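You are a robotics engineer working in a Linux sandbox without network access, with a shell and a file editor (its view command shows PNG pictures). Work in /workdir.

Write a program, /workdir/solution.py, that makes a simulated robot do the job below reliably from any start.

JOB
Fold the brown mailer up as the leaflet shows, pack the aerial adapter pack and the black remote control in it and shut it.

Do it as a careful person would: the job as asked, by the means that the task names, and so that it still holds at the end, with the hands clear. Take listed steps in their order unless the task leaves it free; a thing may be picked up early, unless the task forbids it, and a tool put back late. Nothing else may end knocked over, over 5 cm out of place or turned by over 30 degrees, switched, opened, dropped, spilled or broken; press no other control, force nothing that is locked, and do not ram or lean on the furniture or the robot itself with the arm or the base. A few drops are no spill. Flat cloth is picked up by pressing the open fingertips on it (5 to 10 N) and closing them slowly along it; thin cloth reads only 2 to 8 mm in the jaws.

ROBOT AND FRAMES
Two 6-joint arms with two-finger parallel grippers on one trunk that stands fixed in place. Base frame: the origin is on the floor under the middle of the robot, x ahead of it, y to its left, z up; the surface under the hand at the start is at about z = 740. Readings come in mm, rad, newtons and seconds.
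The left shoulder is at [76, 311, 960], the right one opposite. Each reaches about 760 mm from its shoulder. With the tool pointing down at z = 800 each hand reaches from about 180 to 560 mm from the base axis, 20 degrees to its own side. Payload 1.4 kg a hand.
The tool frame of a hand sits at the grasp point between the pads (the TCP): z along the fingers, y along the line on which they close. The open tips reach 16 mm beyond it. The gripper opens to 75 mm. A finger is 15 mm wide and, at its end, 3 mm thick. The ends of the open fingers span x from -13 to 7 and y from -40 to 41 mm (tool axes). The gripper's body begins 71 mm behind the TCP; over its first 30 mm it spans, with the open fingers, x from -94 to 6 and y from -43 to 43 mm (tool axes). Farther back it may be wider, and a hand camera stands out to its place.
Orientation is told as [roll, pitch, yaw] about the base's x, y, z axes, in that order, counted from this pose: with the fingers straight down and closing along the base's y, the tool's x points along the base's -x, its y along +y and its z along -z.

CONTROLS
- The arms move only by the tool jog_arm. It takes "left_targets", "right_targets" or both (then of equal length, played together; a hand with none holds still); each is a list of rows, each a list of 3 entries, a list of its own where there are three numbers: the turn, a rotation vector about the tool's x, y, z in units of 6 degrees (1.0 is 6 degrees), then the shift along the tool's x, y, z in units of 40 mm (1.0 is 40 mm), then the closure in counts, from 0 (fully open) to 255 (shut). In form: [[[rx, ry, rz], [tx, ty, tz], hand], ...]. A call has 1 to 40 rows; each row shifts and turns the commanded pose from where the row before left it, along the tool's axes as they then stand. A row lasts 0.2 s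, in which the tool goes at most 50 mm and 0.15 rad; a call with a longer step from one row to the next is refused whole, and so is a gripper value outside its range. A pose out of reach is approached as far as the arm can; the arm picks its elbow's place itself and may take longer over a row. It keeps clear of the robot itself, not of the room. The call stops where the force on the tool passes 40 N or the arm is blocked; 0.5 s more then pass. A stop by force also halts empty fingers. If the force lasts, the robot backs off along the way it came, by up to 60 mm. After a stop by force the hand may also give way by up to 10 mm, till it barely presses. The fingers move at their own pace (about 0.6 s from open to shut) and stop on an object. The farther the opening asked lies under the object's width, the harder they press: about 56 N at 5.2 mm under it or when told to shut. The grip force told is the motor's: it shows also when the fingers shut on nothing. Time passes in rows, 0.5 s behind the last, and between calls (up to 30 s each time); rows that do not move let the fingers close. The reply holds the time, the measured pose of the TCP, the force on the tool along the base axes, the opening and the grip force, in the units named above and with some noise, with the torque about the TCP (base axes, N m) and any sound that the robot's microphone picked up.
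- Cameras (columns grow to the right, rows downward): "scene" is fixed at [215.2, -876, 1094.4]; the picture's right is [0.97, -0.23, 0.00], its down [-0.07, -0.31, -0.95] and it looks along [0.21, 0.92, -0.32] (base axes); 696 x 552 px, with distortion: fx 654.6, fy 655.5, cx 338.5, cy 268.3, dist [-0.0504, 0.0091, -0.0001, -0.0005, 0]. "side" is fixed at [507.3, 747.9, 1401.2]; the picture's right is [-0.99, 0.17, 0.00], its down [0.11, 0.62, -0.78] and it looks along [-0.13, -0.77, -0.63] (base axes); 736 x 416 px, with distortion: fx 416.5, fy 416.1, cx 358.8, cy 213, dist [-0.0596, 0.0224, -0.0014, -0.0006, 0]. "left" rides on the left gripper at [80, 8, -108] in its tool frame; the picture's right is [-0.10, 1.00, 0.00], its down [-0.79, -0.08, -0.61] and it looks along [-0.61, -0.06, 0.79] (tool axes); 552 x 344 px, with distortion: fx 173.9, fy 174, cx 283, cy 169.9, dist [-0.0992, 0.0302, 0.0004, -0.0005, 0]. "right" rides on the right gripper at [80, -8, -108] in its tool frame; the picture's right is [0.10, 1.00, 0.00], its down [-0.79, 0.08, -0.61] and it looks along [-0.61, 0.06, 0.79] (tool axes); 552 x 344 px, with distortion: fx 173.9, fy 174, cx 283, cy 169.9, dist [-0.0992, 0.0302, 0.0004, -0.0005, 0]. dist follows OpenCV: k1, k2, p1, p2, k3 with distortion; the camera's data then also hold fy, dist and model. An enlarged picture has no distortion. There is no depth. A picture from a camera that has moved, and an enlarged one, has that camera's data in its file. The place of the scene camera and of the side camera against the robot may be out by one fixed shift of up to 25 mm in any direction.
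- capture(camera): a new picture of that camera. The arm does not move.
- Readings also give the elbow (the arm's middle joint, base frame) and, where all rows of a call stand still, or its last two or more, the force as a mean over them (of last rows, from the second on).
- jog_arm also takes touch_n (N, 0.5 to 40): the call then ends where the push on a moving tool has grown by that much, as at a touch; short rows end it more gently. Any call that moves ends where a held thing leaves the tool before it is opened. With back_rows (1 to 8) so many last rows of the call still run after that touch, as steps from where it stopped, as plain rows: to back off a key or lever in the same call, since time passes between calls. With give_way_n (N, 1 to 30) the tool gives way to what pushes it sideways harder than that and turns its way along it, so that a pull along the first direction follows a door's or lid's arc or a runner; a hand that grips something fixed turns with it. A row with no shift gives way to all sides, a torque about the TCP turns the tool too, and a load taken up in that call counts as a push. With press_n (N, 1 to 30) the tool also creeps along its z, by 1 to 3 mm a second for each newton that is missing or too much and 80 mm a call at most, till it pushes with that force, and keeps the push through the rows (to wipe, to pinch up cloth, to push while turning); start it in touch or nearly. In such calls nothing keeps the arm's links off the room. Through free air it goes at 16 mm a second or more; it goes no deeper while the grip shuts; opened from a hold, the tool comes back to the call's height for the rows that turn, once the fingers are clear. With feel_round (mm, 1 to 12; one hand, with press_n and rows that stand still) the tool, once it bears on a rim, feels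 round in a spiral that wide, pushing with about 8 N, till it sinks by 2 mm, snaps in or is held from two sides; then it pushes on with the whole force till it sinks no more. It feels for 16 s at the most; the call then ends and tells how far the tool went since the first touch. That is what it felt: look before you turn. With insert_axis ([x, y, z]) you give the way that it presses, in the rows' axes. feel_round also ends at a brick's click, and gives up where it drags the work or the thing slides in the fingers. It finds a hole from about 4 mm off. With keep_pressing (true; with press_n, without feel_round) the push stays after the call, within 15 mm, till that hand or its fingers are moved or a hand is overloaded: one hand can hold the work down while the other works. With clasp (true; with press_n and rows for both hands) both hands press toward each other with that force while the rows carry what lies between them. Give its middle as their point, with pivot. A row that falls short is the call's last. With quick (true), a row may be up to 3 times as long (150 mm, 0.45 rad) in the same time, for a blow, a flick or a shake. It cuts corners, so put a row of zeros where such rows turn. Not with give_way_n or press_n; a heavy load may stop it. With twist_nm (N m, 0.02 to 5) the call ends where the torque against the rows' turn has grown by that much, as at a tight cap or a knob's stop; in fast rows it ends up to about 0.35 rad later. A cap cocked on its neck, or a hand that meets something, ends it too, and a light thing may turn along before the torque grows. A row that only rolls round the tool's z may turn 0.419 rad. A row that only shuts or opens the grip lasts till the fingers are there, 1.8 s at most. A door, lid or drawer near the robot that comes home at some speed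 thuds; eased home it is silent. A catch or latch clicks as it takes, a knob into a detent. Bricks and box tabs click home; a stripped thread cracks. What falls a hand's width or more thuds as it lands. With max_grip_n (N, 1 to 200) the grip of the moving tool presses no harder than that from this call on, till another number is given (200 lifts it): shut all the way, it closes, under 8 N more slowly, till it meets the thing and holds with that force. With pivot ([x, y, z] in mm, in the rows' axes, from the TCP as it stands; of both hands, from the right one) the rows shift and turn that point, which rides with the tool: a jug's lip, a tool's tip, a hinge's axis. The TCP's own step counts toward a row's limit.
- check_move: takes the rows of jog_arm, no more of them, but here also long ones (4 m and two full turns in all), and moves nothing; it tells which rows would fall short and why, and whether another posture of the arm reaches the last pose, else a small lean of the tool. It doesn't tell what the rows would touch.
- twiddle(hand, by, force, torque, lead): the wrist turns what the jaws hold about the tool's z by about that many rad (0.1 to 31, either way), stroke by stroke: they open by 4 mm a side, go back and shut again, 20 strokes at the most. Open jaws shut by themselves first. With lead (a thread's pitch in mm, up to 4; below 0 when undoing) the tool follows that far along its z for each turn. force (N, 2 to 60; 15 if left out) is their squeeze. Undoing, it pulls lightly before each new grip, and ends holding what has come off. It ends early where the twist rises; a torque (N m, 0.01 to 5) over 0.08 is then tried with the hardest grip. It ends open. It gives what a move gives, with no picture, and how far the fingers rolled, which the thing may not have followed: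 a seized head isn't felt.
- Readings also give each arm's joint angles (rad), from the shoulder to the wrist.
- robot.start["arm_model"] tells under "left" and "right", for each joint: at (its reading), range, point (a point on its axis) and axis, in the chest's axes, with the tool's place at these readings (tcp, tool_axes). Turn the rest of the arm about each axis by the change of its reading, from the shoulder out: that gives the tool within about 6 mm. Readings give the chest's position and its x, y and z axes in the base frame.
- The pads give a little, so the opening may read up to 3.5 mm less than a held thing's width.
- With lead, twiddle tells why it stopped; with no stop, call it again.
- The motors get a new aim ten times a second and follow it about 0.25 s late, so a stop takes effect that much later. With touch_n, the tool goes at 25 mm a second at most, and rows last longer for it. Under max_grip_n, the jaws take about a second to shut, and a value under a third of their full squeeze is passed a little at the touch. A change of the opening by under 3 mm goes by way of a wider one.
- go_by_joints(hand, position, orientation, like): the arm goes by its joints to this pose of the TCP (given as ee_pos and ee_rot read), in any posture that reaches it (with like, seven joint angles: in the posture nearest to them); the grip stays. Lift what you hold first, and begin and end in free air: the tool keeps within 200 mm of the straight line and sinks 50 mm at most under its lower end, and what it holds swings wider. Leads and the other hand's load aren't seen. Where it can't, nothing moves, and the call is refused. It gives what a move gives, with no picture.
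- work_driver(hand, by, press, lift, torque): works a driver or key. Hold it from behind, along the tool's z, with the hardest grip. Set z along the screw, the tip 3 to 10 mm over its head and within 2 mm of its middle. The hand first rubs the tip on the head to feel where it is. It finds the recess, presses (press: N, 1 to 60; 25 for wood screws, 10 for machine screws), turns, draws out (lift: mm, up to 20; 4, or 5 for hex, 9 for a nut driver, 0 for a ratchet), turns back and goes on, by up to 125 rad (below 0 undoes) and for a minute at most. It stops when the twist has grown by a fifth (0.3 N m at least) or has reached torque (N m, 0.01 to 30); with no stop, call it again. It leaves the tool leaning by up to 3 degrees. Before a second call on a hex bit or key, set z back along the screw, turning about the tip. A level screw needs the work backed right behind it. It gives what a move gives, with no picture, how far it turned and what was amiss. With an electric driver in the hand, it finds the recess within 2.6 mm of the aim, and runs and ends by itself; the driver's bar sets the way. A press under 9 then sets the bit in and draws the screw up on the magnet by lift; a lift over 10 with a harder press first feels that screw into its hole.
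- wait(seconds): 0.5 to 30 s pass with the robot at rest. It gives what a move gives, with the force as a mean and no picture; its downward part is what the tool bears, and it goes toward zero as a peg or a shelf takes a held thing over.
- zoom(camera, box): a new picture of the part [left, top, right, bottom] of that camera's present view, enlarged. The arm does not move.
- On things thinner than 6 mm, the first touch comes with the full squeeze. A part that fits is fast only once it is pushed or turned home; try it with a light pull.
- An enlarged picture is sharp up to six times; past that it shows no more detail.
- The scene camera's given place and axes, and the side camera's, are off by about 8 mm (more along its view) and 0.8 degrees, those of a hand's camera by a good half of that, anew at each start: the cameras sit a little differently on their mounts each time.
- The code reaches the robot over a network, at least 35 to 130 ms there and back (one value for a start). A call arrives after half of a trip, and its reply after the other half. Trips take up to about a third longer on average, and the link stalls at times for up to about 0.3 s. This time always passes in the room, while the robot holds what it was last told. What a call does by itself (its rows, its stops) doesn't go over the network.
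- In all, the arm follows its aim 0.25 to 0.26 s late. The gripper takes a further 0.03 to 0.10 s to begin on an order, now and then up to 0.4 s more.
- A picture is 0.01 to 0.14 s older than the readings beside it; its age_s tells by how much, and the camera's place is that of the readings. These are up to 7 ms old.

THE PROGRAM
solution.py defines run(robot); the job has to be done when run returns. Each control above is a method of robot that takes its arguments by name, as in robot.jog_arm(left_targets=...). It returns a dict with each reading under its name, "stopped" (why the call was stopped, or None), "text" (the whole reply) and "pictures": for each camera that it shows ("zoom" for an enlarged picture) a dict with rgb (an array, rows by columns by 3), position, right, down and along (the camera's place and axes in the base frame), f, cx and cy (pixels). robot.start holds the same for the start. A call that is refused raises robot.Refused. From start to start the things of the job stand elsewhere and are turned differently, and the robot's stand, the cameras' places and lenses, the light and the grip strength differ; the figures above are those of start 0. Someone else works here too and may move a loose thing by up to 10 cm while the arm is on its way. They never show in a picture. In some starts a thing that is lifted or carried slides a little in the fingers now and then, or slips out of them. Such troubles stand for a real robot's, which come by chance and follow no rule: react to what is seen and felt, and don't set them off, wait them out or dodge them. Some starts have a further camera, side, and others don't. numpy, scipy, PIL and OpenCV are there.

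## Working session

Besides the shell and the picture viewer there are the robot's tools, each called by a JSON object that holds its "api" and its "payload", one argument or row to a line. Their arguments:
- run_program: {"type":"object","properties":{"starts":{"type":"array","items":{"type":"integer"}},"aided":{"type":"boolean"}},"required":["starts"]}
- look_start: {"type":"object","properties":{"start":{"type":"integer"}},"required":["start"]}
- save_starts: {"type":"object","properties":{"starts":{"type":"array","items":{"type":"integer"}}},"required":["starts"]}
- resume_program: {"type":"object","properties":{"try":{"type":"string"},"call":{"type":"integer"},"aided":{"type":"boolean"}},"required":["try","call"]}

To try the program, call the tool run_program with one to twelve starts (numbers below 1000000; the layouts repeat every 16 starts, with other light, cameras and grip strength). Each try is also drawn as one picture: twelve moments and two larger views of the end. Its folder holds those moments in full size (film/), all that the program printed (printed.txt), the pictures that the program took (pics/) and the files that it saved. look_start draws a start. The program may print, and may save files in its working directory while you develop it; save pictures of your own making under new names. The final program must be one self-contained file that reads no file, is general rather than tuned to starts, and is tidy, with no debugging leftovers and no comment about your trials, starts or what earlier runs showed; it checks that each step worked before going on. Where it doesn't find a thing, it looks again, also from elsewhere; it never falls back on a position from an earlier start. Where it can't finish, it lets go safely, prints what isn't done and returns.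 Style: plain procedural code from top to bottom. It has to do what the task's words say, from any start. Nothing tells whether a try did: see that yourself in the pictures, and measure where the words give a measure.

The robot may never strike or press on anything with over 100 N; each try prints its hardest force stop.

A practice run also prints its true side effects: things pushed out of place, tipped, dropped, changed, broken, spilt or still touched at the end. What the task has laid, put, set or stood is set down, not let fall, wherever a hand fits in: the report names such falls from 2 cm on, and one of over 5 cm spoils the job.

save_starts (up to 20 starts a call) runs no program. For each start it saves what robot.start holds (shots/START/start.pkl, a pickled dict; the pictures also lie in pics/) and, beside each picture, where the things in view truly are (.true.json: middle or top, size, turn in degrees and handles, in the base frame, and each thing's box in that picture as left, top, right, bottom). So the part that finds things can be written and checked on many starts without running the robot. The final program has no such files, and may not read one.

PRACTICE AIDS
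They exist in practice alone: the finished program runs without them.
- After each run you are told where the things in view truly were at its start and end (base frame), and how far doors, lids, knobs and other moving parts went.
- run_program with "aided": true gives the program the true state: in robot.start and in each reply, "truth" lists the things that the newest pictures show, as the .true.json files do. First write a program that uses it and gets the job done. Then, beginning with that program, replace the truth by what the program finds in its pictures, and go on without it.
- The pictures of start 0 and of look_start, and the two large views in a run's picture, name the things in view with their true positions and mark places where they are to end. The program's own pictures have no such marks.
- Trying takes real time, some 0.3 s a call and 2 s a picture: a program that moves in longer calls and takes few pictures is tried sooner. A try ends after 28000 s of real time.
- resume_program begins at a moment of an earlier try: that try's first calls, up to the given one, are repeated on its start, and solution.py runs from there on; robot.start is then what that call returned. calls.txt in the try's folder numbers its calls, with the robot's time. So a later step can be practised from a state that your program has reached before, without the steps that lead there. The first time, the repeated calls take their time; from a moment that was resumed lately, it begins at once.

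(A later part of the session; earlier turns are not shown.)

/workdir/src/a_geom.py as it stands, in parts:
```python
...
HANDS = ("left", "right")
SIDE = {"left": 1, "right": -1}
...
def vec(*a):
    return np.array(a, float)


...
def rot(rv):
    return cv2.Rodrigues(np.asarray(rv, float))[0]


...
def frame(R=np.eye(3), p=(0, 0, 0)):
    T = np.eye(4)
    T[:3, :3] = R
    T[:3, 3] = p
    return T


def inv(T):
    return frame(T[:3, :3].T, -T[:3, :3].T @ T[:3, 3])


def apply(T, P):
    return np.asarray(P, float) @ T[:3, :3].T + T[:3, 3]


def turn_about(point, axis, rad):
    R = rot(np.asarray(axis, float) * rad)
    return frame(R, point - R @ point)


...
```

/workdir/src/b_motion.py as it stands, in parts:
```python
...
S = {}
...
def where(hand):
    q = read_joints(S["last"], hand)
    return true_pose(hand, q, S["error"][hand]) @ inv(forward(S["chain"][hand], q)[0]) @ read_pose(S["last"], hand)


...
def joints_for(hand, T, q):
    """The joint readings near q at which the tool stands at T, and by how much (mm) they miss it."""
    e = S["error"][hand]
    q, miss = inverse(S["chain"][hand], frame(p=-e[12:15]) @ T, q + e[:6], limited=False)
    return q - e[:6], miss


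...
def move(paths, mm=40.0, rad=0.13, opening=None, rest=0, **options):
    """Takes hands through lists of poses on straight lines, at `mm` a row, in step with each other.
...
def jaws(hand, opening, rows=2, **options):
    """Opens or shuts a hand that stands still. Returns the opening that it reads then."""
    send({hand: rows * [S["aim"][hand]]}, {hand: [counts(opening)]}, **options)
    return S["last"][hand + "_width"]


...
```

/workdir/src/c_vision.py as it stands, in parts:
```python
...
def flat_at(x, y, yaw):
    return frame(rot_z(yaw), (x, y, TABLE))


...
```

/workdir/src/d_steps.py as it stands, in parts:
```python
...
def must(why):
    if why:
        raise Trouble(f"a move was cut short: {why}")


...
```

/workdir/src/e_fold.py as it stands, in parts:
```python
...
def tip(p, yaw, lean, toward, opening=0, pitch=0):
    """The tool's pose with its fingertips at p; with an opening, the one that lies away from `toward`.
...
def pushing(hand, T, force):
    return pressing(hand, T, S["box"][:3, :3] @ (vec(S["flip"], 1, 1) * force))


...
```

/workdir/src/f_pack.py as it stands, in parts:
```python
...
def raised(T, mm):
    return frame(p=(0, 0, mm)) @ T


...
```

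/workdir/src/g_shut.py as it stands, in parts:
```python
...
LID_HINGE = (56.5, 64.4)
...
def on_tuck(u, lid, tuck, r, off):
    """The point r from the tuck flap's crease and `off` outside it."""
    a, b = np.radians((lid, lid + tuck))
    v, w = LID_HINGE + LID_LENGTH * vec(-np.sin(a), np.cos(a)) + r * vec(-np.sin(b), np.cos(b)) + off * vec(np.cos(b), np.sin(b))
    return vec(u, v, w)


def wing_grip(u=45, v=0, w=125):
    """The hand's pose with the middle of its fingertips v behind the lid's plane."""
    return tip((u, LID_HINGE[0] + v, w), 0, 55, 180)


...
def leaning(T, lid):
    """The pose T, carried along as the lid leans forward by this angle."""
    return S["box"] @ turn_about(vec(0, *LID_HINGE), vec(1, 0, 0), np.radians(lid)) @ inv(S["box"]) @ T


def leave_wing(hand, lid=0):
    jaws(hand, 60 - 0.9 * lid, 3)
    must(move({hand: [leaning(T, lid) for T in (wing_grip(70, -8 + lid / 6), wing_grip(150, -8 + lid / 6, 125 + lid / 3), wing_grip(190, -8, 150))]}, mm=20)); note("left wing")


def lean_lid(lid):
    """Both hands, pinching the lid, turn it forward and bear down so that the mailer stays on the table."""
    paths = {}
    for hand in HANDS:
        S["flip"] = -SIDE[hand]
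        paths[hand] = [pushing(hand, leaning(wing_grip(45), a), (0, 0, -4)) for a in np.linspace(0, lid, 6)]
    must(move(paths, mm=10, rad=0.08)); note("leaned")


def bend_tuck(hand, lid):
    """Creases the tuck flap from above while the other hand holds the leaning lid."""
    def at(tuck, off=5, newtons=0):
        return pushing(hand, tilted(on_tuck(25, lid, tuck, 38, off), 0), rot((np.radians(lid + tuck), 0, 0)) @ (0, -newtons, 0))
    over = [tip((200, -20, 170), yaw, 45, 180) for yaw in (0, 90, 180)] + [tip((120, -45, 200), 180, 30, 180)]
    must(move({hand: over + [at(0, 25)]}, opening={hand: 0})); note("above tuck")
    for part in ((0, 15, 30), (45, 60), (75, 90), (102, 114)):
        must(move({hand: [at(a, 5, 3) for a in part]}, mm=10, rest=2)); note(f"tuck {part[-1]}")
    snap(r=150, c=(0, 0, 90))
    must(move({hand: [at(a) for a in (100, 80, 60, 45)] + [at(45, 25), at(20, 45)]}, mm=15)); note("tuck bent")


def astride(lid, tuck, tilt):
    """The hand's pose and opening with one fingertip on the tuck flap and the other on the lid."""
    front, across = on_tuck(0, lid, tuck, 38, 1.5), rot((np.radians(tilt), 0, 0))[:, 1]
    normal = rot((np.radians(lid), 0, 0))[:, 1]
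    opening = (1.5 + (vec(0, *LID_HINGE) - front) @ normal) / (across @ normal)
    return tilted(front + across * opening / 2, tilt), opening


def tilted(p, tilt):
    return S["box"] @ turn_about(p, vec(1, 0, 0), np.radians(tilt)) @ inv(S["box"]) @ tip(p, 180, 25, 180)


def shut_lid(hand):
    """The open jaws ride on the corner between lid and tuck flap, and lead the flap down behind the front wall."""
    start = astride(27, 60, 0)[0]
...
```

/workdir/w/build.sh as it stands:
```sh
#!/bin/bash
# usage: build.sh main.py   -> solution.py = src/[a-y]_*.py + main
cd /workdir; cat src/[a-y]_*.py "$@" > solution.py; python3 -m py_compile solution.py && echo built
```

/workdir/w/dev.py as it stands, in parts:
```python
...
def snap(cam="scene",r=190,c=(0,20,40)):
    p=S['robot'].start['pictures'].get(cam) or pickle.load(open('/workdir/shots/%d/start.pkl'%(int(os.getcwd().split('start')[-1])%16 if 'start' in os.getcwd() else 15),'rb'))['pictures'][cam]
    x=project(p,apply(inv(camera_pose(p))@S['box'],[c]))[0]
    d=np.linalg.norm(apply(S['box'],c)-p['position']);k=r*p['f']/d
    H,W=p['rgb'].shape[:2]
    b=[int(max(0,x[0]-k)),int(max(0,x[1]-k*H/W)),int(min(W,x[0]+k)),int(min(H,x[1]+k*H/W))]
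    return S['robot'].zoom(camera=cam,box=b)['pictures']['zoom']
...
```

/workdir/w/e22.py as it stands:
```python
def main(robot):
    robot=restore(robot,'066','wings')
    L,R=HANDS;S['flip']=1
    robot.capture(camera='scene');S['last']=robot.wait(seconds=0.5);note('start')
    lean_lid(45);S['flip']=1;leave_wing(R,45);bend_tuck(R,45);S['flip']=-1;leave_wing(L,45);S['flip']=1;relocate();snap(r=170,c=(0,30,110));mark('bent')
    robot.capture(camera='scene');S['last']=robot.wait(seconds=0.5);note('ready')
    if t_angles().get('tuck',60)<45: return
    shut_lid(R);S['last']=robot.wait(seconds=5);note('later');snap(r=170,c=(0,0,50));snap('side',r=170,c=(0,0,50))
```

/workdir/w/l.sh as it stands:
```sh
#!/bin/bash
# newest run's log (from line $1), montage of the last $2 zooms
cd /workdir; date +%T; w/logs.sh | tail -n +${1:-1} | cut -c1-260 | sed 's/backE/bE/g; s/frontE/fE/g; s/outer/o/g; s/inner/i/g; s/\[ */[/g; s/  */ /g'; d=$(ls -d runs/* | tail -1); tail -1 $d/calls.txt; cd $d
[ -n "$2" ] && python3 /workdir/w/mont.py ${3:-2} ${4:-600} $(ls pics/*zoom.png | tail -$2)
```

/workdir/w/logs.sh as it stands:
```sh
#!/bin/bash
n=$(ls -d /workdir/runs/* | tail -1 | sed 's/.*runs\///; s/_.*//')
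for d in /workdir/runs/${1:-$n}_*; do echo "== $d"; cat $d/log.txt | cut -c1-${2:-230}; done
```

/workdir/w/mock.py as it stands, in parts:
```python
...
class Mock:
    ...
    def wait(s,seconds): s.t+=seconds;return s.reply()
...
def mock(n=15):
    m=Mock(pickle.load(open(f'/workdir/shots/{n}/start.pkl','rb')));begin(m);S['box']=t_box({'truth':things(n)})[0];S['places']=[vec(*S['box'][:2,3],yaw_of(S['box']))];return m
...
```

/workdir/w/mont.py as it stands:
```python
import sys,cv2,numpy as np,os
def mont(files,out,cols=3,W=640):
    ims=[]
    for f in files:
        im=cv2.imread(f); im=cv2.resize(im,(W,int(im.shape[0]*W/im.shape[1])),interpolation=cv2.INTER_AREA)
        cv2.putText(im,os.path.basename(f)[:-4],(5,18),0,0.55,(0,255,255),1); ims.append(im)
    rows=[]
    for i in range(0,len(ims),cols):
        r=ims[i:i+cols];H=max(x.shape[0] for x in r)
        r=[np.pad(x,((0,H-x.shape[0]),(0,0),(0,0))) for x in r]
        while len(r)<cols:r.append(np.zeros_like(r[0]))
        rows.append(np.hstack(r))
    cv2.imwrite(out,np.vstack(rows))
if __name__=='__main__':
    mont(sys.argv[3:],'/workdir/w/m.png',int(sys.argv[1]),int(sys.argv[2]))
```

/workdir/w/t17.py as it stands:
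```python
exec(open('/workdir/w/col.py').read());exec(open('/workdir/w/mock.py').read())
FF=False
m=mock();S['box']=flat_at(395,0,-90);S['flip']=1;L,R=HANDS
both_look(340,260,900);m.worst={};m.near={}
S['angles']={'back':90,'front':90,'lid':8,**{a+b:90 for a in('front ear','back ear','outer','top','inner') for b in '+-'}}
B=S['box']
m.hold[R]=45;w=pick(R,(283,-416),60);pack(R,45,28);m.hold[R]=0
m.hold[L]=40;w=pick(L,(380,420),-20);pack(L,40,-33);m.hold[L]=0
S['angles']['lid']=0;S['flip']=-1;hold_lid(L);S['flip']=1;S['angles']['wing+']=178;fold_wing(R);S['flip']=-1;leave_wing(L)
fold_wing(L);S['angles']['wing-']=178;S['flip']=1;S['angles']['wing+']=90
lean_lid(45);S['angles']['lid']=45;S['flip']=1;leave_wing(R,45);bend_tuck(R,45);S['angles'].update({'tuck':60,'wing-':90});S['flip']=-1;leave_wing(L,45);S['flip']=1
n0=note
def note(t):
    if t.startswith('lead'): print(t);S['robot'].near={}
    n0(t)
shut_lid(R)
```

{"api": "resume_program", "payload": {
  "try": "066_start15",
  "call": 229,
  "aided": true
}}

```text
start 15: the program ran to its end; ended at 544 s after 17 calls; force stops 0; side effects: kit box lid is still touched; kit box left dust is still touched; picture: runs/071_start15/film.png
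truly, at the start (base frame, mm): brown mailer middle [297.0, -20.0, 741.0], turned -88.0 degrees; aerial adapter pack middle [283.0, -416.0, 750.0], turned 65.0 degrees; brown mailer inside top [301.0, -20.0, 743.0], turned -88.0 degrees; black remote control middle [354.0, 287.0, 749.0], turned -84.0 degrees; brown mailer right inner wall middle [306.0, -214.0, 741.0], turned to 0.0 degrees (shut 90.0, open 0.0); brown mailer right wall top middle [304.0, -179.0, 741.0], turned to 0.0 degrees (shut 90.0, open 0.0); brown mailer right outer wall middle [303.0, -145.0, 741.0], turned to -0.0 degrees (shut 90.0, open 0.0); brown mailer left outer wall middle [292.0, 105.0, 741.0], turned to -0.0 degrees (shut 90.0, open 0.0); brown mailer left wall top middle [290.0, 140.0, 741.0], turned to 0.0 degrees (shut 90.0, open 0.0); brown mailer right back ear middle [389.0, -131.0, 741.0], turned to 0.0 degrees (shut 90.0, open 0.0); brown mailer left back ear middle [379.0, 99.0, 741.0], turned to 0.0 degrees (shut 90.0, open 0.0); brown mailer left inner wall middle [289.0, 174.0, 741.0], turned to 0.0 degrees (shut 90.0, open 0.0); brown mailer right front ear middle [216.0, -138.0, 741.0], turned to -0.0 degrees (shut 90.0, open 0.0); brown mailer left front ear middle [206.0, 91.0, 741.0], turned to -0.0 degrees (shut 90.0, open 0.0); brown mailer back wall middle [385.0, -16.0, 741.0], turned to -0.0 degrees (shut 90.0, open 0.0); brown mailer left lid wing middle [467.0, 93.0, 741.0], turned to 0.0 degrees (shut 90.0, open 0.0)
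truly, at the end (base frame, mm): brown mailer middle [389.0, 132.0, 744.0], turned -70.0 degrees; aerial adapter pack middle [399.0, 96.0, 755.0], turned 23.0 degrees; brown mailer inside top [392.0, 134.0, 745.0], turned -70.0 degrees; black remote control middle [375.0, 155.0, 754.0], turned -70.0 degrees; brown mailer left lid wing middle [387.0, 195.0, 854.0], turned to 161.5 degrees (shut 90.0, open 0.0); brown mailer lid middle [413.0, 141.0, 857.0], turned to 25.7 degrees (shut 90.0, open 0.0); brown mailer left wall top middle [356.0, 216.0, 807.0], turned to 79.5 degrees (shut 90.0, open 0.0); brown mailer left inner wall middle [358.0, 213.0, 777.0], turned to 99.7 degrees (shut 90.0, open 0.0); brown mailer left back ear middle [386.0, 227.0, 775.0], turned to 89.5 degrees (shut 90.0, open 0.0); brown mailer left outer wall middle [356.0, 220.0, 775.0], turned to 89.7 degrees (shut 90.0, open 0.0); brown mailer tuck flap middle [374.0, 127.0, 929.0], turned to 1.5 degrees (shut 90.0, open 0.0); brown mailer back wall middle [440.0, 151.0, 778.0], turned to 91.2 degrees (shut 90.0, open 0.0); brown mailer front wall middle [334.0, 113.0, 773.0], turned to 89.6 degrees (shut 90.0, open 0.0); brown mailer right lid wing middle [420.0, 62.0, 846.0], turned to 103.2 degrees (shut 90.0, open 0.0); brown mailer right wall top middle [417.0, 47.0, 807.0], turned to 88.0 degrees (shut 90.0, open 0.0); brown mailer right inner wall middle [417.0, 51.0, 776.0], turned to 91.3 degrees (shut 90.0, open 0.0)
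truly, parts that move: brown mailer right inner wall turns from 90 (shut) to 0 (open) degrees: 0 at the start, 0 to 91.3 on the way, 91.3 at the end; brown mailer right wall top turns from 90 (shut) to 0 (open) degrees: 0 at the start, 0 to 88.2 on the way, 88 at the end; brown mailer right outer wall turns from 90 (shut) to 0 (open) degrees: -0 at the start, -0 to 89.6 on the way, 89.6 at the end; brown mailer left outer wall turns from 90 (shut) to 0 (open) degrees: -0 at the start, -0 to 89.7 on the way, 89.7 at the end; brown mailer left wall top turns from 90 (shut) to 0 (open) degrees: 0 at the start, 0 to 79.5 on the way, 79.5 at the end; brown mailer right back ear turns from 90 (shut) to 0 (open) degrees: 0 at the start, 0 to 89.5 on the way, 89.5 at the end; brown mailer left back ear turns from 90 (shut) to 0 (open) degrees: 0 at the start, 0 to 89.5 on the way, 89.5 at the end; brown mailer left inner wall turns from 90 (shut) to 0 (open) degrees: 0 at the start, 0 to 99.7 on the way, 99.7 at the end
```

```bash
cd /workdir && w/l.sh 1 6 3 450
```

```text
02:52:30
== /workdir/runs/071_start15
start t=512 L[-38 52 121]F[3 1 0]w9g56 R[39 52 123]F[-1 0 0]w7g56 off-5,-8,0,z1,t0 back=84 bE+=90 bE-=90 i+=91 i-=100 lid=6 o+=90 top+=88 top-=80 wing+=172 wing-=172
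leaned t=515 L[-39 6 102]F[5 1 2]w9g56 R[39 5 103]F[-5 1 3]w7g56 off-6,-9,0,z0,t0 lid=43 o-=90
left wing t=519 L[-42 8 102]F[1 -1 4]w9g56 R[189 -12 116]F[0 -1 -1]w19g0 off-8,-8,1,z1,t0 back=91 front=90 wing+=103
above tuck t=528 R[25 -32 188]F[0 0 0]w0g42 off-9,-7,1,z1,t0 
tuck 30 t=530 L[-43 6 100]F[2 -1 2]w9g56 R[27 -57 159]F[0 0 5]w0g42 off-10,-7,1,z0,t0 lid=46 tuck=11
tuck 60 t=532 R[22 -46 149]F[0 0 5]w0g42 off-10,-7,1,z0,t0 lid=48 tuck=6
tuck 90 t=534 R[20 -31 139]F[1 -2 8]w0g42 off-11,-7,1,z0,t0 tuck=2
tuck 114 t=536 L[-46 10 98]F[2 0 2]w9g56 R[18 -24 137]F[4 -4 10]w0g42 off-13,-2,2,z1,t1 lid=49
tuck bent t=538 L[-45 6 100]F[1 0 4]w8g56 R[24 -38 198]F[-1 2 1]w0g42 off-11,-7,1,z1,t0 lid=46
left wing t=543 L[-189 -11 113]F[1 0 -2]w20g1 off-139,-18,19,z3,t2 lid=26 wing-=162
MARK bent call 213
ready t=544 off0,0,0,z3,t2 
MARK end call 215
246 543.9 s wait
```

View /workdir/w/m.png

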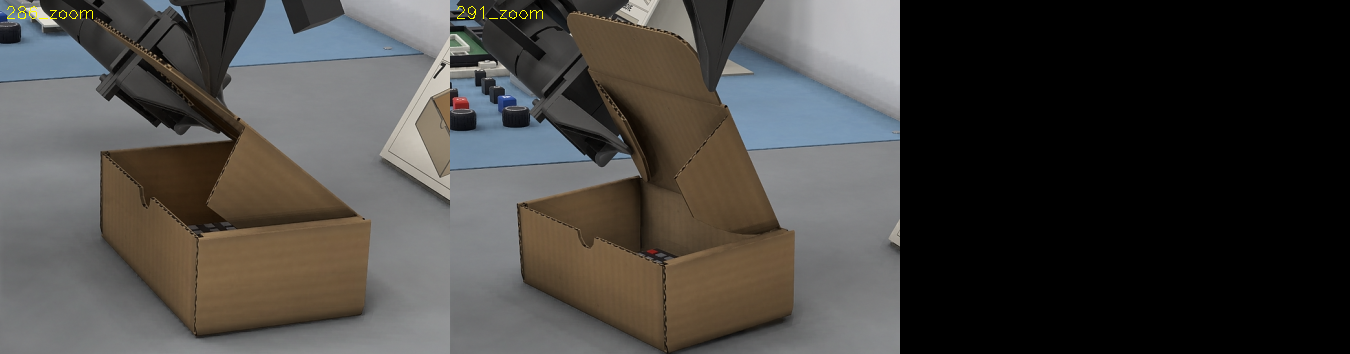

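```bash
cd /workdir && python3 - <<'E'
s=open('src/g_shut.py').read()
a=s.index('def leave_wing');b=s.index('def astride')
s=s[:a]+'''def leave_wing(hand, lid=0):
    """Opens away from the lid, so that the wing springs free, and draws out sideways."""
    path = [wing_grip(45), wing_grip(55, -27, 133), wing_grip(150, -27, 135), wing_grip(190, -15, 150)]
    must(move({hand: [leaning(T, lid) for T in path]}, mm=14, opening={hand: [0, 70, 70, 70]})); note("left wing")


def slip_off_wing(hand, lid):
    """Draws barely opened jaws off the leaning lid, which the other hand holds."""
    jaws(hand, 20, 3)
    must(move({hand: [leaning(T, lid) for T in (wing_grip(70), wing_grip(150, 0, 140), wing_grip(190, -8, 150))]}, mm=20)); note("slipped off")


def lean_lid(lid):
    """Both hands, pinching the lid, turn it forward and bear down so that the mailer stays on the table."""
    paths = {}
    for hand in HANDS:
        S["flip"] = -SIDE[hand]
        paths[hand] = [pushing(hand, leaning(wing_grip(45), a), (0, 0, -4)) for a in np.linspace(0, lid, 6)]
    must(move(paths, mm=10, rad=0.08))
    held = np.mean([apply(inv(leaning(S["box"], lid)) @ where(hand), (0, 0, 16))[1] for hand in HANDS])
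    S["box"] = S["box"] @ frame(p=(0, (held + 2 - LID_HINGE[0]) / np.cos(np.radians(lid)), 0)); note("leaned")


def bend_tuck(hand, lid):
    """Creases the tuck flap from above, pushing as hard as it takes, while the other hand holds the leaning lid."""
    def at(tuck, off=2, force=(0, 0, 0)):
        return pushing(hand, tilted(on_tuck(25, lid, tuck, 44, off), 0), force)
    over = [tip((200, -20, 170), yaw, 45, 180) for yaw in (0, 90, 180)] + [tip((120, -45, 200), 180, 30, 180)]
    must(move({hand: over + [at(0, 25)]}, opening={hand: 0})); note("above tuck")
    tuck, newtons = 0, 4
    for _ in range(20):
        aim = min(tuck + 12, 116)
        must(move({hand: [at(aim, 2, rot((np.radians(lid + tuck), 0, 0)) @ (0, -newtons, 0))]}, mm=10))
        _, v, w = apply(inv(S["box"]) @ where(hand), (0, 0, 16)) - on_tuck(0, lid, 0, 0, 0)
        tuck = np.degrees(np.arctan2(-v, w)) % 360 - lid; note(f"tuck {tuck:.0f} r {np.hypot(v, w):.0f} {newtons:.1f}")
        if tuck > 110:
            break
        newtons += np.clip((aim - tuck) / 8, -1, 1)
    snap(r=150, c=(0, 0, 90))
    must(move({hand: [at(a, 6) for a in (100, 80, 60, 45)] + [at(45, 25), at(20, 45)]}, mm=15)); note("tuck bent")


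'''+s[b:]
open('src/g_shut.py','w').write(s)
s=open('w/e22.py').read()
s=s.replace("leave_wing(R,45)","slip_off_wing(R,45)").replace("leave_wing(L,45)","leave_wing(L,20)")
open('w/e22.py','w').write(s)
s=open('w/t17.py').read()
s=s.replace("leave_wing(R,45)","slip_off_wing(R,45)").replace("leave_wing(L,45)","S['angles']['lid']=20;leave_wing(L,20)")
open('w/t17.py','w').write(s)
E
python3 w/t17.py | grep -v "^lead\|   tuck [0-9]" | tail -12 | cut -c1-220; w/build.sh w/dev.py w/e22.py
```

```text
   wing turned t=88 l.body/tuck=14 l.fin/tuck=2 l.fin/wing-=0 l.tip/wing-=-1
   wing free t=96 l.body/tuck=17 l.fin/tuck=4
   swept t=99 jl6=6 l.arm/wing-=10 l.body/wing-=2
   squeezed t=102 jl6=6 l.arm/wing-=10 l.body/wing-=2 l.fin/lid=0 l.fin/wing-=-1 l.tip/lid=-1 l.tip/wing-=0
   leaned t=105 jl6=8 jr6=8 l.fin/lid=-1 l.fin/wing-=-1 l.tip/lid=-1 l.tip/wing-=-1 r.fin/lid=-1 r.fin/wing+=-1 r.tip/lid=-1 r.tip/wing+=-1
   slipped off t=109 r.fin/lid=7 r.fin/wing+=0 r.tip/lid=7 r.tip/wing+=0
   tuck bent t=130 r.body/tuck=4 r.fin/tuck=-1 r.tip/tuck=0
   left wing t=134 jl6=9 l.fin/lid=0 l.fin/wing-=-1 l.tip/lid=-1 l.tip/wing-=-1
   press 76 t=145 r.arm/tuck=17 r.body/tuck=-1 r.cyl/tuck=15 r.fin/tuck=-1 r.tip/front=7
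   press 83 t=146 r.arm/tuck=6 r.body/tuck=0 r.cam/tuck=11 r.cyl/tuck=10 r.fin/tuck=-1 r.tip/front=7
   press 90 t=147 r.arm/tuck=-2 r.body/tuck=0 r.cam/tuck=3 r.cyl/tuck=1 r.fin/tuck=0 r.tip/front=5
   shut t=149 r.arm/tuck=-2 r.body/tuck=-1 r.cam/tuck=3 r.cyl/tuck=1 r.fin/tuck=-1 r.tip/front=5 r.tip/tuck=2
built
```

{"api": "resume_program", "payload": {
  "try": "066_start15",
  "call": 229,
  "aided": true
}}

```text
start 15: the program ran to its end; ended at 575 s after 39 calls; force stops 0; side effects: kit box lid is still touched; picture: runs/072_start15/film.png
truly, at the start (base frame, mm): brown mailer middle [297.0, -20.0, 741.0], turned -88.0 degrees; aerial adapter pack middle [283.0, -416.0, 750.0], turned 65.0 degrees; brown mailer inside top [301.0, -20.0, 743.0], turned -88.0 degrees; black remote control middle [354.0, 287.0, 749.0], turned -84.0 degrees; brown mailer right inner wall middle [306.0, -214.0, 741.0], turned to 0.0 degrees (shut 90.0, open 0.0); brown mailer right wall top middle [304.0, -179.0, 741.0], turned to 0.0 degrees (shut 90.0, open 0.0); brown mailer right outer wall middle [303.0, -145.0, 741.0], turned to -0.0 degrees (shut 90.0, open 0.0); brown mailer left outer wall middle [292.0, 105.0, 741.0], turned to -0.0 degrees (shut 90.0, open 0.0); brown mailer left wall top middle [290.0, 140.0, 741.0], turned to 0.0 degrees (shut 90.0, open 0.0); brown mailer right back ear middle [389.0, -131.0, 741.0], turned to 0.0 degrees (shut 90.0, open 0.0); brown mailer left back ear middle [379.0, 99.0, 741.0], turned to 0.0 degrees (shut 90.0, open 0.0); brown mailer left inner wall middle [289.0, 174.0, 741.0], turned to 0.0 degrees (shut 90.0, open 0.0); brown mailer right front ear middle [216.0, -138.0, 741.0], turned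 to -0.0 degrees (shut 90.0, open 0.0); brown mailer left front ear middle [206.0, 91.0, 741.0], turned to -0.0 degrees (shut 90.0, open 0.0); brown mailer back wall middle [385.0, -16.0, 741.0], turned to -0.0 degrees (shut 90.0, open 0.0); brown mailer left lid wing middle [467.0, 93.0, 741.0], turned to 0.0 degrees (shut 90.0, open 0.0)
truly, at the end (base frame, mm): brown mailer middle [420.0, 6.0, 741.0], turned -85.0 degrees; aerial adapter pack middle [417.0, -31.0, 753.0], turned 8.0 degrees; brown mailer inside top [424.0, 6.0, 743.0], turned -85.0 degrees; black remote control middle [409.0, 33.0, 752.0], turned -86.0 degrees; brown mailer tuck flap middle [354.0, 1.0, 857.0], turned to 42.7 degrees (shut 90.0, open 0.0); brown mailer lid middle [428.0, 7.0, 833.0], turned to 57.0 degrees (shut 90.0, open 0.0); brown mailer front wall middle [363.0, 1.0, 773.0], turned to 90.0 degrees (shut 90.0, open 0.0); brown mailer right lid wing middle [422.0, -71.0, 814.0], turned to 103.1 degrees (shut 90.0, open 0.0); brown mailer left lid wing middle [410.0, 82.0, 814.0], turned to 103.2 degrees (shut 90.0, open 0.0); brown mailer right wall top middle [427.0, -84.0, 805.0], turned to 87.9 degrees (shut 90.0, open 0.0); brown mailer left wall top middle [412.0, 96.0, 805.0], turned to 79.5 degrees (shut 90.0, open 0.0); brown mailer right inner wall middle [427.0, -80.0, 774.0], turned to 91.4 degrees (shut 90.0, open 0.0); brown mailer right outer wall middle [428.0, -87.0, 773.0], turned to 89.6 degrees (shut 90.0, open 0.0); brown mailer left inner wall middle [412.0, 92.0, 775.0], turned to 99.7 degrees (shut 90.0, open 0.0); brown mailer back wall middle [475.0, 11.0, 773.0], turned to 91.2 degrees (shut 90.0, open 0.0); brown mailer left outer wall middle [412.0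, 99.0, 773.0], turned to 89.7 degrees (shut 90.0, open 0.0)
truly, parts that move: brown mailer right inner wall turns from 90 (shut) to 0 (open) degrees: 0 at the start, 0 to 91.4 on the way, 91.4 at the end; brown mailer right wall top turns from 90 (shut) to 0 (open) degrees: 0 at the start, 0 to 88.2 on the way, 87.9 at the end; brown mailer right outer wall turns from 90 (shut) to 0 (open) degrees: -0 at the start, -0 to 89.6 on the way, 89.6 at the end; brown mailer left outer wall turns from 90 (shut) to 0 (open) degrees: -0 at the start, -0 to 89.7 on the way, 89.7 at the end; brown mailer left wall top turns from 90 (shut) to 0 (open) degrees: 0 at the start, 0 to 79.5 on the way, 79.5 at the end; brown mailer right back ear turns from 90 (shut) to 0 (open) degrees: 0 at the start, 0 to 89.5 on the way, 89.5 at the end; brown mailer left back ear turns from 90 (shut) to 0 (open) degrees: 0 at the start, 0 to 89.5 on the way, 89.5 at the end; brown mailer left inner wall turns from 90 (shut) to 0 (open) degrees: 0 at the start, 0 to 99.7 on the way, 99.7 at the end
```

```bash
cd /workdir && w/l.sh 3 6 3 450
```

```text
02:57:03
leaned t=515 L[-40 16 102]F[5 1 3]w9g56 R[39 15 103]F[-4 0 4]w7g56 off-6,-0,0,z0,t0 lid=43 o-=90
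slipped off t=524 R[188 -11 116]F[0 -1 -1]w20g0 off-8,1,1,z1,t0 back=91 front=90 wing+=103
above tuck t=532 L[-44 17 102]F[2 1 4]w9g56 R[24 -36 192]F[2 -2 -1]w0g42 off-10,2,1,z1,t0 
tuck 15 r 46 4.0 t=534 L[-44 15 100]F[1 -1 2]w9g56 R[27 -61 165]F[-1 3 3]w0g43 off-11,2,1,z0,t0 lid=46 tuck=13
tuck 25 r 46 3.6 t=535 R[26 -65 158]F[0 2 4]w0g42 off-11,2,0,z0,t0 tuck=21
tuck 36 r 47 3.9 t=536 R[26 -67 149]F[0 1 4]w0g42 off-11,2,0,z0,t0 tuck=32
tuck 46 r 47 3.9 t=537 R[27 -68 141]F[-1 2 5]w0g42 off-11,2,0,z0,t0 tuck=42
tuck 55 r 46 4.3 t=538 R[28 -67 134]F[-1 0 4]w0g42 off-11,2,0,z0,t0 tuck=52
tuck 67 r 47 4.6 t=538 R[27 -64 125]F[-2 2 5]w0g42 off-11,2,0,z0,t0 tuck=65
tuck 79 r 46 4.7 t=539 R[28 -59 116]F[2 -3 5]w0g43 off-11,2,0,z0,t0 tuck=78
tuck 92 r 45 4.6 t=540 R[28 -52 109]F[0 -2 2]w0g42 off-12,5,1,z0,t0 tuck=89
tuck 109 r 43 4.5 t=541 L[-46 19 100]F[2 0 4]w9g56 R[28 -40 103]F[3 -5 3]w0g42 off-13,8,2,z0,t0 tuck=102
tuck 121 r 42 3.9 t=542 L[-48 22 100]F[1 0 3]w9g56 R[27 -31 101]F[1 -3 2]w0g42 off-14,11,3,z0,t0 tuck=108
tuck bent t=546 R[25 -42 201]F[1 -3 -1]w0g43 off-14,11,3,z0,t0 tuck=55
left wing t=550 L[-190 11 139]F[2 -2 -1]w70g0 off-15,3,3,z0,t0 lid=21 wing-=104
MARK bent call 218
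ready t=551 off0,0,-0,z0,t0 
above t=552 R[1 -13 202]F[1 -2 0]w48g0 off0,0,-0,z0,t0 
lead 27 70 41 [-0. 4. -3.] t=554 R[1 -17 164]F[0 -2 3]w41g0 off0,0,-0,z2,t1 lid=30 tuck=61
lead 33 90 47 [-2. 7. 2.] t=555 R[3 -18 129]F[-3 2 2]w48g2 off0,7,1,z0,t0 lid=44 tuck=77
lead 40 105 48 [-5. 7. 6.] t=556 R[4 -12 113]F[0 -2 3]w48g1 off1,16,1,z0,t0 lid=53 tuck=83
lead 47 112 45 [-8. 8. 10.] t=558 R[4 -19 102]F[2 -3 1]w45g0 off0,20,2,z0,t0 lid=63 tuck=72
lead 53 117 42 [-10. 10. 14.] t=559 R[3 -23 95]F[-2 2 1]w42g0 off0,21,2,z0,t0 lid=68
lead 60 117 43 [-12. 12. 15.] t=560 R[3 -26 85]F[0 -1 1]w42g0 off0,21,2,z0,t0 lid=72
lead 67 114 47 [-13. 11. 15.] t=562 R[2 -23 81]F[0 0 2]w47g0 off-1,25,2,z0,t0 tuck=69
press 76 t=563 R[8 -39 67]F[0 1 4]w46g1 off3,18,1,z0,t0 lid=85 tuck=50
press 83 t=564 R[8 -40 69]F[2 -3 9]w46g1 off3,18,1,z0,t0 tuck=41
press 90 t=566 off3,18,1,z0,t0 lid=87 tuck=28
shut t=569 R[1 -37 123]F[1 1 0]w47g0 off3,18,1,z0,t0 lid=57 tuck=43
later t=575 off3,18,1,z0,t0 
MARK end call 237
268 575.0 s zoom
```

View /workdir/w/m.png

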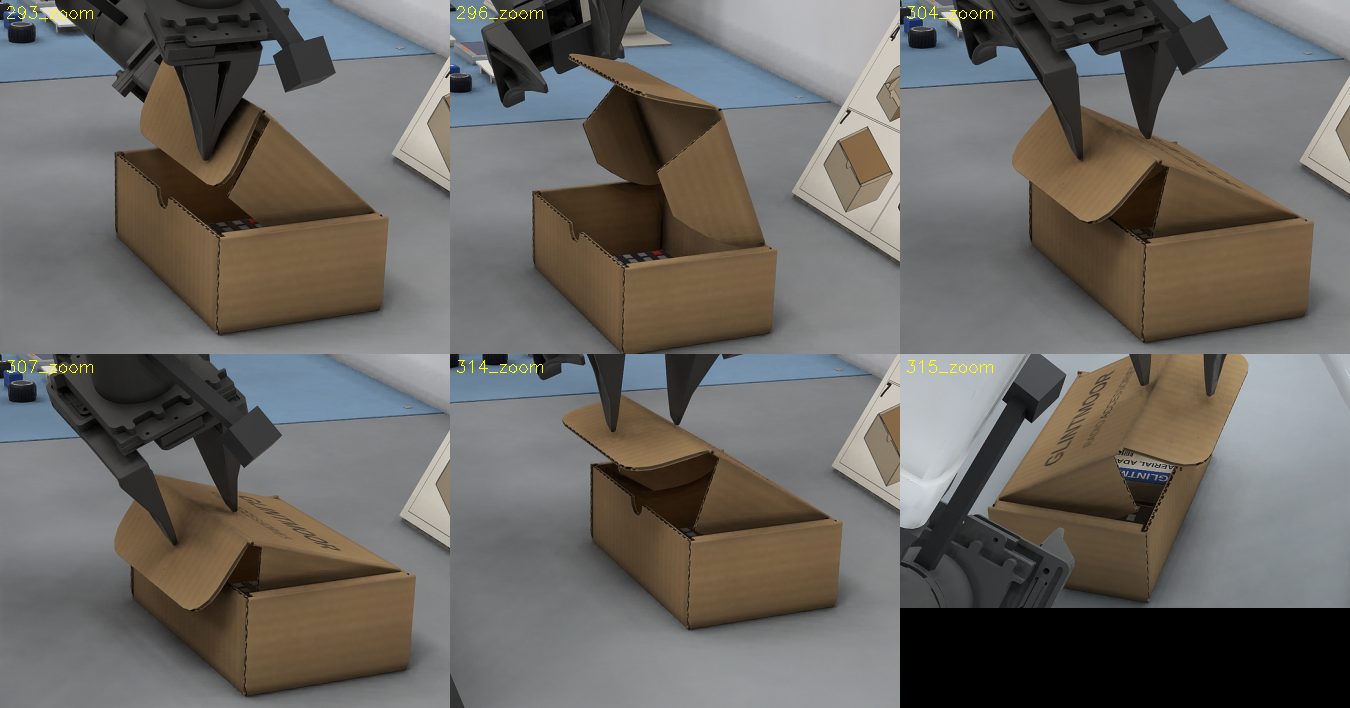

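```bash
cd /workdir && python3 - <<'E'
s=open('src/g_shut.py').read()
a=s.index('def leave_wing')
s=s[:a]+'''def leave_wing(hand):
    """Opens away from the lid, so that the wing springs free, and draws out sideways."""
    path = [wing_grip(45), wing_grip(55, -27, 133), wing_grip(150, -27, 135), wing_grip(190, -15, 150)]
    must(move({hand: path}, mm=14, opening={hand: [0, 70, 70, 70]})); note("left wing")


def lid_grip(hand, lid, force=(0, 0, -4)):
    return pushing(hand, leaning(wing_grip(60, 0, 142), lid), force)


def shift_grip(hand):
    """Takes the lid higher up and nearer to its edge, where the lower finger will clear the side wall."""
    jaws(hand, 16)
    must(move({hand: [wing_grip(63, -3, 144)]}, mm=8))
    jaws(hand, 0, 3); note("shifted")


def follow_holder(holder, lid):
    """The mailer lies where the hand that pinches its lid has brought it."""
    held = apply(inv(leaning(S["box"], lid)) @ where(holder), (0, 0, 16))[1]
    S["box"] = S["box"] @ frame(p=(0, (held + 2 - LID_HINGE[0]) / np.cos(np.radians(lid)), 0))


def on_tuck_pose(lid, tuck, r, off):
    p, tilt = on_tuck(15, lid, tuck, r, off), np.radians(np.clip(lid + tuck - 135, 0, 28))
    return S["box"] @ turn_about(p, vec(1, 0, 0), tilt) @ inv(S["box"]) @ tip(p, 180, 25, 180)


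def tuck_in(folder, holder):
    """One hand leads the lid down; the other creases the tuck flap and keeps it in till it is behind the front wall."""
    def led(lid):
        S["flip"] = -1
        T = lid_grip(holder, lid)
        S["flip"] = 1
        return T

    def pushed(lid, tuck, aim, newtons):
        return pushing(folder, on_tuck_pose(lid, aim, 40, 2), rot((np.radians(lid + tuck), 0, 0)) @ (0, -newtons, 0))
    must(move({holder: [led(a) for a in range(0, 51, 10)]}, mm=10, rad=0.08)); note("leaned")
    follow_holder(holder, 50); note("followed")
    over = [tip((200, -20, 170), yaw, 45, 180) for yaw in (0, 90, 180)] + [tip((120, -45, 200), 180, 30, 180)]
    must(move({folder: over + [on_tuck_pose(50, 0, 40, 25)]}, opening={folder: 0})); note("above tuck")
    tuck, newtons = 0, 4.5
    for _ in range(20):
        aim = min(tuck + 12, 120)
        must(move({folder: [pushed(50, tuck, aim, newtons)]}, mm=10))
        _, v, w = apply(inv(S["box"]) @ where(folder), (0, 0, 16)) - on_tuck(0, 50, 0, 0, 0)
        tuck = np.degrees(np.arctan2(-v, w)) % 360 - 50; note(f"tuck {tuck:.0f} r {np.hypot(v, w):.0f} {newtons:.1f}")
        if tuck > 116:
            break
        newtons += np.clip((aim - tuck) / 8, -1, 1)
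    snap(r=150, c=(0, 0, 90))
    for a in (57, 64, 70):
        must(move({holder: [led(a)], folder: [pushed(a - 2, 105, 120, newtons)]}, mm=6, rad=0.06)); note(f"lead {a}")
    snap(r=150, c=(0, 0, 90))
    must(move({folder: [on_tuck_pose(66, 95, 34, 6), on_tuck_pose(62, 70, 34, 15)]}, mm=10)); note("off tuck")
    top = tip(on_tuck(15, 72, 180, 22, -2), 180, 25, 180)
    must(move({folder: [tip((15, -50, 135), 180, 25, 180), raised(top, 25), top, pushing(folder, top, (0, 0, -5))], holder: [led(74)]}, mm=12)); note("on top")
    snap(r=150, c=(0, 0, 90))
    S["flip"] = -1
    out = [leaning(T, 72) for T in (wing_grip(60, 3, 142), wing_grip(100, 5, 150), wing_grip(170, 20, 170))]
    must(move({holder: out[:1]}, opening={holder: 16}, rest=2)); note("opened")
    must(move({holder: out[1:]}, mm=10)); note("out")
    S["flip"] = 1


def press_lid(hand):
    T = tip((10, -35, 66), 180, 25, 180)
    must(move({hand: [pushing(hand, T, (0, 0, -12))]}, mm=8, rest=5)); note("pressed")
    must(move({hand: [T, raised(T, 90)]}, mm=12)); note("shut")
'''
open('src/g_shut.py','w').write(s)
s=open('w/e22.py').read()
a=s.index("    lean_lid(45)")
s=s[:a]+'''    S['flip']=-1;shift_grip(L);S['flip']=1;leave_wing(R);tuck_in(R,L);snap(r=150,c=(0,0,70));press_lid(R)
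    S['last']=robot.wait(seconds=10);note('later');snap(r=170,c=(0,0,50));snap('side',r=170,c=(0,0,50))
'''
open('w/e22.py','w').write(s)
s=open('w/t17.py').read()
a=s.index("lean_lid(45)")
s=s[:a]+'''S['flip']=-1;shift_grip(L);S['flip']=1;leave_wing(R)
n0=note
def note(t):
    n0(t)
    S['angles'].update({'left wing':{'lid':50},'leaned':{'lid':50},'above tuck':{'tuck':108},'lead 57':{'lid':62},'lead 64':{'lid':70,'tuck':100},'out':{'lid':90,'tuck':90}}.get(t,{}))
S['angles']['lid']=50
tuck_in(R,L);press_lid(R)
'''
open('w/t17.py','w').write(s)
E
python3 w/t17.py | grep -v "   tuck [0-9]" | tail -14 | cut -c1-220; w/build.sh w/dev.py w/e22.py
```

```text
   wing free t=65 r.body/tuck=17 r.fin/tuck=7
   swept t=68 jr6=6
   squeezed t=71 jr6=6 r.fin/lid=-1 r.fin/wing+=0 r.tip/lid=-1 r.tip/wing+=-1
   left wing t=75 jl6=8 l.body/wing-=3 l.fin/lid=0 l.fin/wing-=-1 l.tip/lid=-1 l.tip/wing-=0
   wing pinched t=82 l.fin/wing-=0 l.tip/wing-=-1
   wing turned t=88 l.body/tuck=14 l.fin/tuck=2 l.fin/wing-=0 l.tip/wing-=-1
   wing free t=96 l.body/tuck=17 l.fin/tuck=4
   swept t=99 jl6=6 l.arm/wing-=10 l.body/wing-=2
   squeezed t=102 jl6=6 l.arm/wing-=10 l.body/wing-=2 l.fin/lid=0 l.fin/wing-=-1 l.tip/lid=-1 l.tip/wing-=0
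   shifted t=106 jl6=8 l.fin/lid=3 l.fin/wing-=5 l.tip/lid=2 l.tip/wing-=1
   left wing t=109 jr6=8 r.fin/lid=-1 r.fin/wing+=0 r.tip/lid=-1 r.tip/wing+=-1
   leaned t=113 l.fin/lid=5 l.fin/wing-=1 l.tip/lid=-1 l.tip/wing-=-1
   lead 57 t=133 l.fin/lid=0 l.fin/tuck=5 l.fin/wing-=6 l.tip/lid=3 l.tip/tuck=5 l.tip/wing-=2 r.fin/tuck=9 r.tip/tuck=0
   lead 64 t=134 jl4=3 l.fin/lid=5 l.fin/tuck=6 l.fin/wing-=1 l.tip/lid=-1 l.tip/wing-=-1 r.fin/lid=4 r.fin/tuck=5 r.tip/tuck=0
builtTraceback (most recent call last):
  File "/workdir/w/t17.py", line 17, in <module>
    tuck_in(R,L);press_lid(R)
    ~~~~~~~^^^^^
  File "<string>", line 102, in tuck_in
  File "<string>", line 136, in move
  File "<string>", line 57, in aims_for
Trouble: the left hand does not reach [373.  73. 834.]
```

```bash
cd /workdir && cat > w/t19.py <<'E'
exec(open('/workdir/w/col.py').read());exec(open('/workdir/w/mock.py').read())
m=mock();S['flip']=-1;L,R=HANDS
for x,y in ((360,0),(390,0),(420,0),(390,-40),(390,40)):
  S['box']=flat_at(x,y,-90)
  for lean in (45,55,65,72,80):
        T0=tip((60,56.5,142),0,lean,180);B=S['box']
        q=np.radians([13,41,103,18,37,112]);o=[]
        for a in (0,15,30,50,60,68,75):
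            q,miss=joints_for(L,leaning(T0,a),q);rg=S['chain'][L]['range'];mar=np.degrees(np.minimum(q-rg[:,0],rg[:,1]-q))
            o.append(f"{a}:j{mar.argmin()+1}={mar.min():.0f}"+('!' if miss>1 else ''))
        print(x,y,lean,*o,np.degrees(q).round())
E
python3 w/t19.py
```

```text
360 0 45 0:j6=10 15:j6=10 30:j6=10 50:j6=14 60:j4=2 68:j4=-18 75:j4=-33 [  23.   62.  161. -121.   68.   96.]
360 0 55 0:j6=10 15:j6=10 30:j6=11 50:j6=15 60:j4=1 68:j4=-15 75:j4=-28 [  17.   61.  156. -116.   51.   96.]
360 0 65 0:j6=8 15:j6=8 30:j6=10 50:j6=15 60:j4=1 68:j4=-12 75:j4=-22 [  13.   61.  149. -110.   38.   95.]
360 0 72 0:j6=2 15:j6=4 30:j6=7 50:j6=13 60:j4=1 68:j4=-10 75:j4=-18 [  11.   61.  144. -106.   29.   96.]
360 0 80 0:j6=-12 15:j6=-7 30:j6=-1 50:j6=8 60:j4=-2 68:j4=-9 75:j4=-15 [  10.   63.  138. -103.   20.   98.]
390 0 45 0:j6=12 15:j6=11 30:j6=12 50:j6=15 60:j4=9 68:j4=-9 75:j4=-23 [  20.   57.  156. -111.   65.   96.]
390 0 55 0:j6=12 15:j6=12 30:j6=13 50:j6=16 60:j4=8 68:j4=-7 75:j4=-19 [  15.   58.  150. -107.   50.   95.]
390 0 65 0:j6=9 15:j6=10 30:j6=12 50:j6=16 60:j4=9 68:j4=-4 75:j4=-13 [  12.   59.  144. -101.   36.   95.]
390 0 72 0:j6=4 15:j6=6 30:j6=9 50:j6=14 60:j4=8 68:j4=-2 75:j4=-10 [ 10.  60. 138. -98.  28.  96.]
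390 0 80 0:j6=-10 15:j6=-5 30:j6=0 50:j6=9 60:j4=6 68:j4=-2 75:j4=-8 [  9.  62. 132. -96.  19.  97.]
420 0 45 0:j6=13 15:j6=12 30:j6=13 50:j6=16 60:j4=16 68:j4=-1 75:j4=-15 [  18.   55.  150. -103.   62.   95.]
420 0 55 0:j6=13 15:j6=13 30:j6=14 50:j6=17 60:j4=15 68:j4=1 75:j4=-11 [ 13.  56. 144. -99.  48.  95.]
420 0 65 0:j6=10 15:j6=11 30:j6=13 50:j6=17 60:j4=15 68:j4=4 75:j4=-6 [ 10.  58. 137. -94.  35.  95.]
420 0 72 0:j6=6 15:j6=7 30:j6=10 50:j6=15 60:j4=15 68:j4=5 75:j4=-3 [  9.  60. 132. -91.  27.  95.]
420 0 80 0:j6=-8 15:j6=-4 30:j6=2 50:j6=10 60:j4=13 68:j4=5 75:j4=-1 [  9.  62. 125. -89.  18.  97.]
390 -40 45 0:j6=4 15:j6=4 30:j6=6 50:j6=10 60:j4=10 68:j4=-6 75:j4=-19 [  29.   56.  152. -107.   73.   98.]
390 -40 55 0:j6=3 15:j6=3 30:j6=6 50:j6=11 60:j4=8 68:j4=-6 75:j4=-17 [  23.   57.  147. -105.   58.   97.]
390 -40 65 0:j6=-2 15:j6=-0 30:j6=3 50:j6=10 60:j4=6 68:j4=-4 75:j4=-13 [  19.   59.  141. -101.   44.   97.]
390 -40 72 0:j6=-10 15:j6=-6 30:j6=-0 50:j6=8 60:j4=5 68:j4=-3 75:j4=-10 [ 17.  60. 136. -98.  35.  98.]
390 -40 80 0:j6=-26 15:j6=-18 30:j6=-9 50:j6=3 60:j4=3 68:j4=-3 75:j4=-8 [ 16.  63. 129. -96.  26.  99.]
390 40 45 0:j6=20 15:j6=19 30:j6=19 50:j6=21 60:j4=11 68:j4=-9 75:j4=-25 [  10.   58.  158. -113.   55.   93.]
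390 40 55 0:j6=21 15:j6=21 30:j6=21 50:j6=23 60:j4=12 68:j4=-5 75:j4=-18 [   6.   57.  152. -106.   41.   92.]
390 40 65 0:j6=22 15:j6=22 30:j6=23 50:j6=24 60:j4=15 68:j4=0 75:j4=-11 [  3.  58. 145. -99.  28.  92.]
390 40 72 0:j5=16 15:j5=17 30:j5=17 50:j5=18 60:j4=16 68:j4=3 75:j4=-7 [  3.  59. 139. -95.  20.  92.]
390 40 80 0:j5=8 15:j5=9 30:j5=9 50:j5=10 60:j5=10 68:j4=5 75:j4=-3 [  2.  61. 133. -91.  12.  93.]
```

```bash
cd /workdir && python3 - <<'E'
s=open('src/g_shut.py').read()
s=s.replace('''    must(move({holder: [led(a) for a in range(0, 51, 10)]}, mm=10, rad=0.08)); note("leaned")''','''    S["box"] = flat_at(445, 25, -90)
    must(move({holder: [led(a) for a in range(10, 51, 10)]}, mm=8, rad=0.08)); note("leaned")''')
s=s.replace("holder: [led(74)]}","holder: [led(71)]}").replace("out = [leaning(T, 72) for","out = [leaning(T, 70) for")
open('src/g_shut.py','w').write(s)
E
python3 w/t17.py | grep -v "   tuck [0-9]" | tail -11 | cut -c1-220; w/build.sh w/dev.py w/e22.py
```

```text
   left wing t=109 jr6=8 r.fin/lid=-1 r.fin/wing+=0 r.tip/lid=-1 r.tip/wing+=-1
   leaned t=113 l.fin/lid=5 l.fin/wing-=1 l.tip/lid=-1 l.tip/wing-=-1
   lead 57 t=134 l.fin/lid=0 l.fin/tuck=5 l.fin/wing-=6 l.tip/lid=3 l.tip/tuck=5 l.tip/wing-=2 r.fin/tuck=9 r.tip/tuck=0
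   lead 64 t=135 l.fin/lid=5 l.fin/tuck=6 l.fin/wing-=1 l.tip/lid=-1 l.tip/wing-=-1 r.fin/lid=4 r.fin/tuck=5 r.tip/tuck=0
   lead 70 t=136 jl4=5 l.fin/lid=3 l.fin/tuck=7 l.fin/wing-=4 l.tip/lid=-1 l.tip/wing-=-1 r.fin/lid=3 r.fin/tuck=1 r.tip/tuck=-1
   off tuck t=138 r.fin/lid=9 r.fin/tuck=7 r.tip/tuck=0
   on top t=141 jl4=3 l.fin/lid=5 l.fin/tuck=7 l.fin/wing-=2 l.tip/lid=-1 l.tip/wing-=-1 r.tip/lid=1
   opened t=142 jl4=5 l.fin/tuck=7 l.tip/lid=3 l.tip/wing-=2
   out t=145 jl4=6 l.tip/lid=2 l.tip/wing-=2
   pressed t=147 r.tip/lid=1
   shut t=150 r.tip/lid=1
built
```

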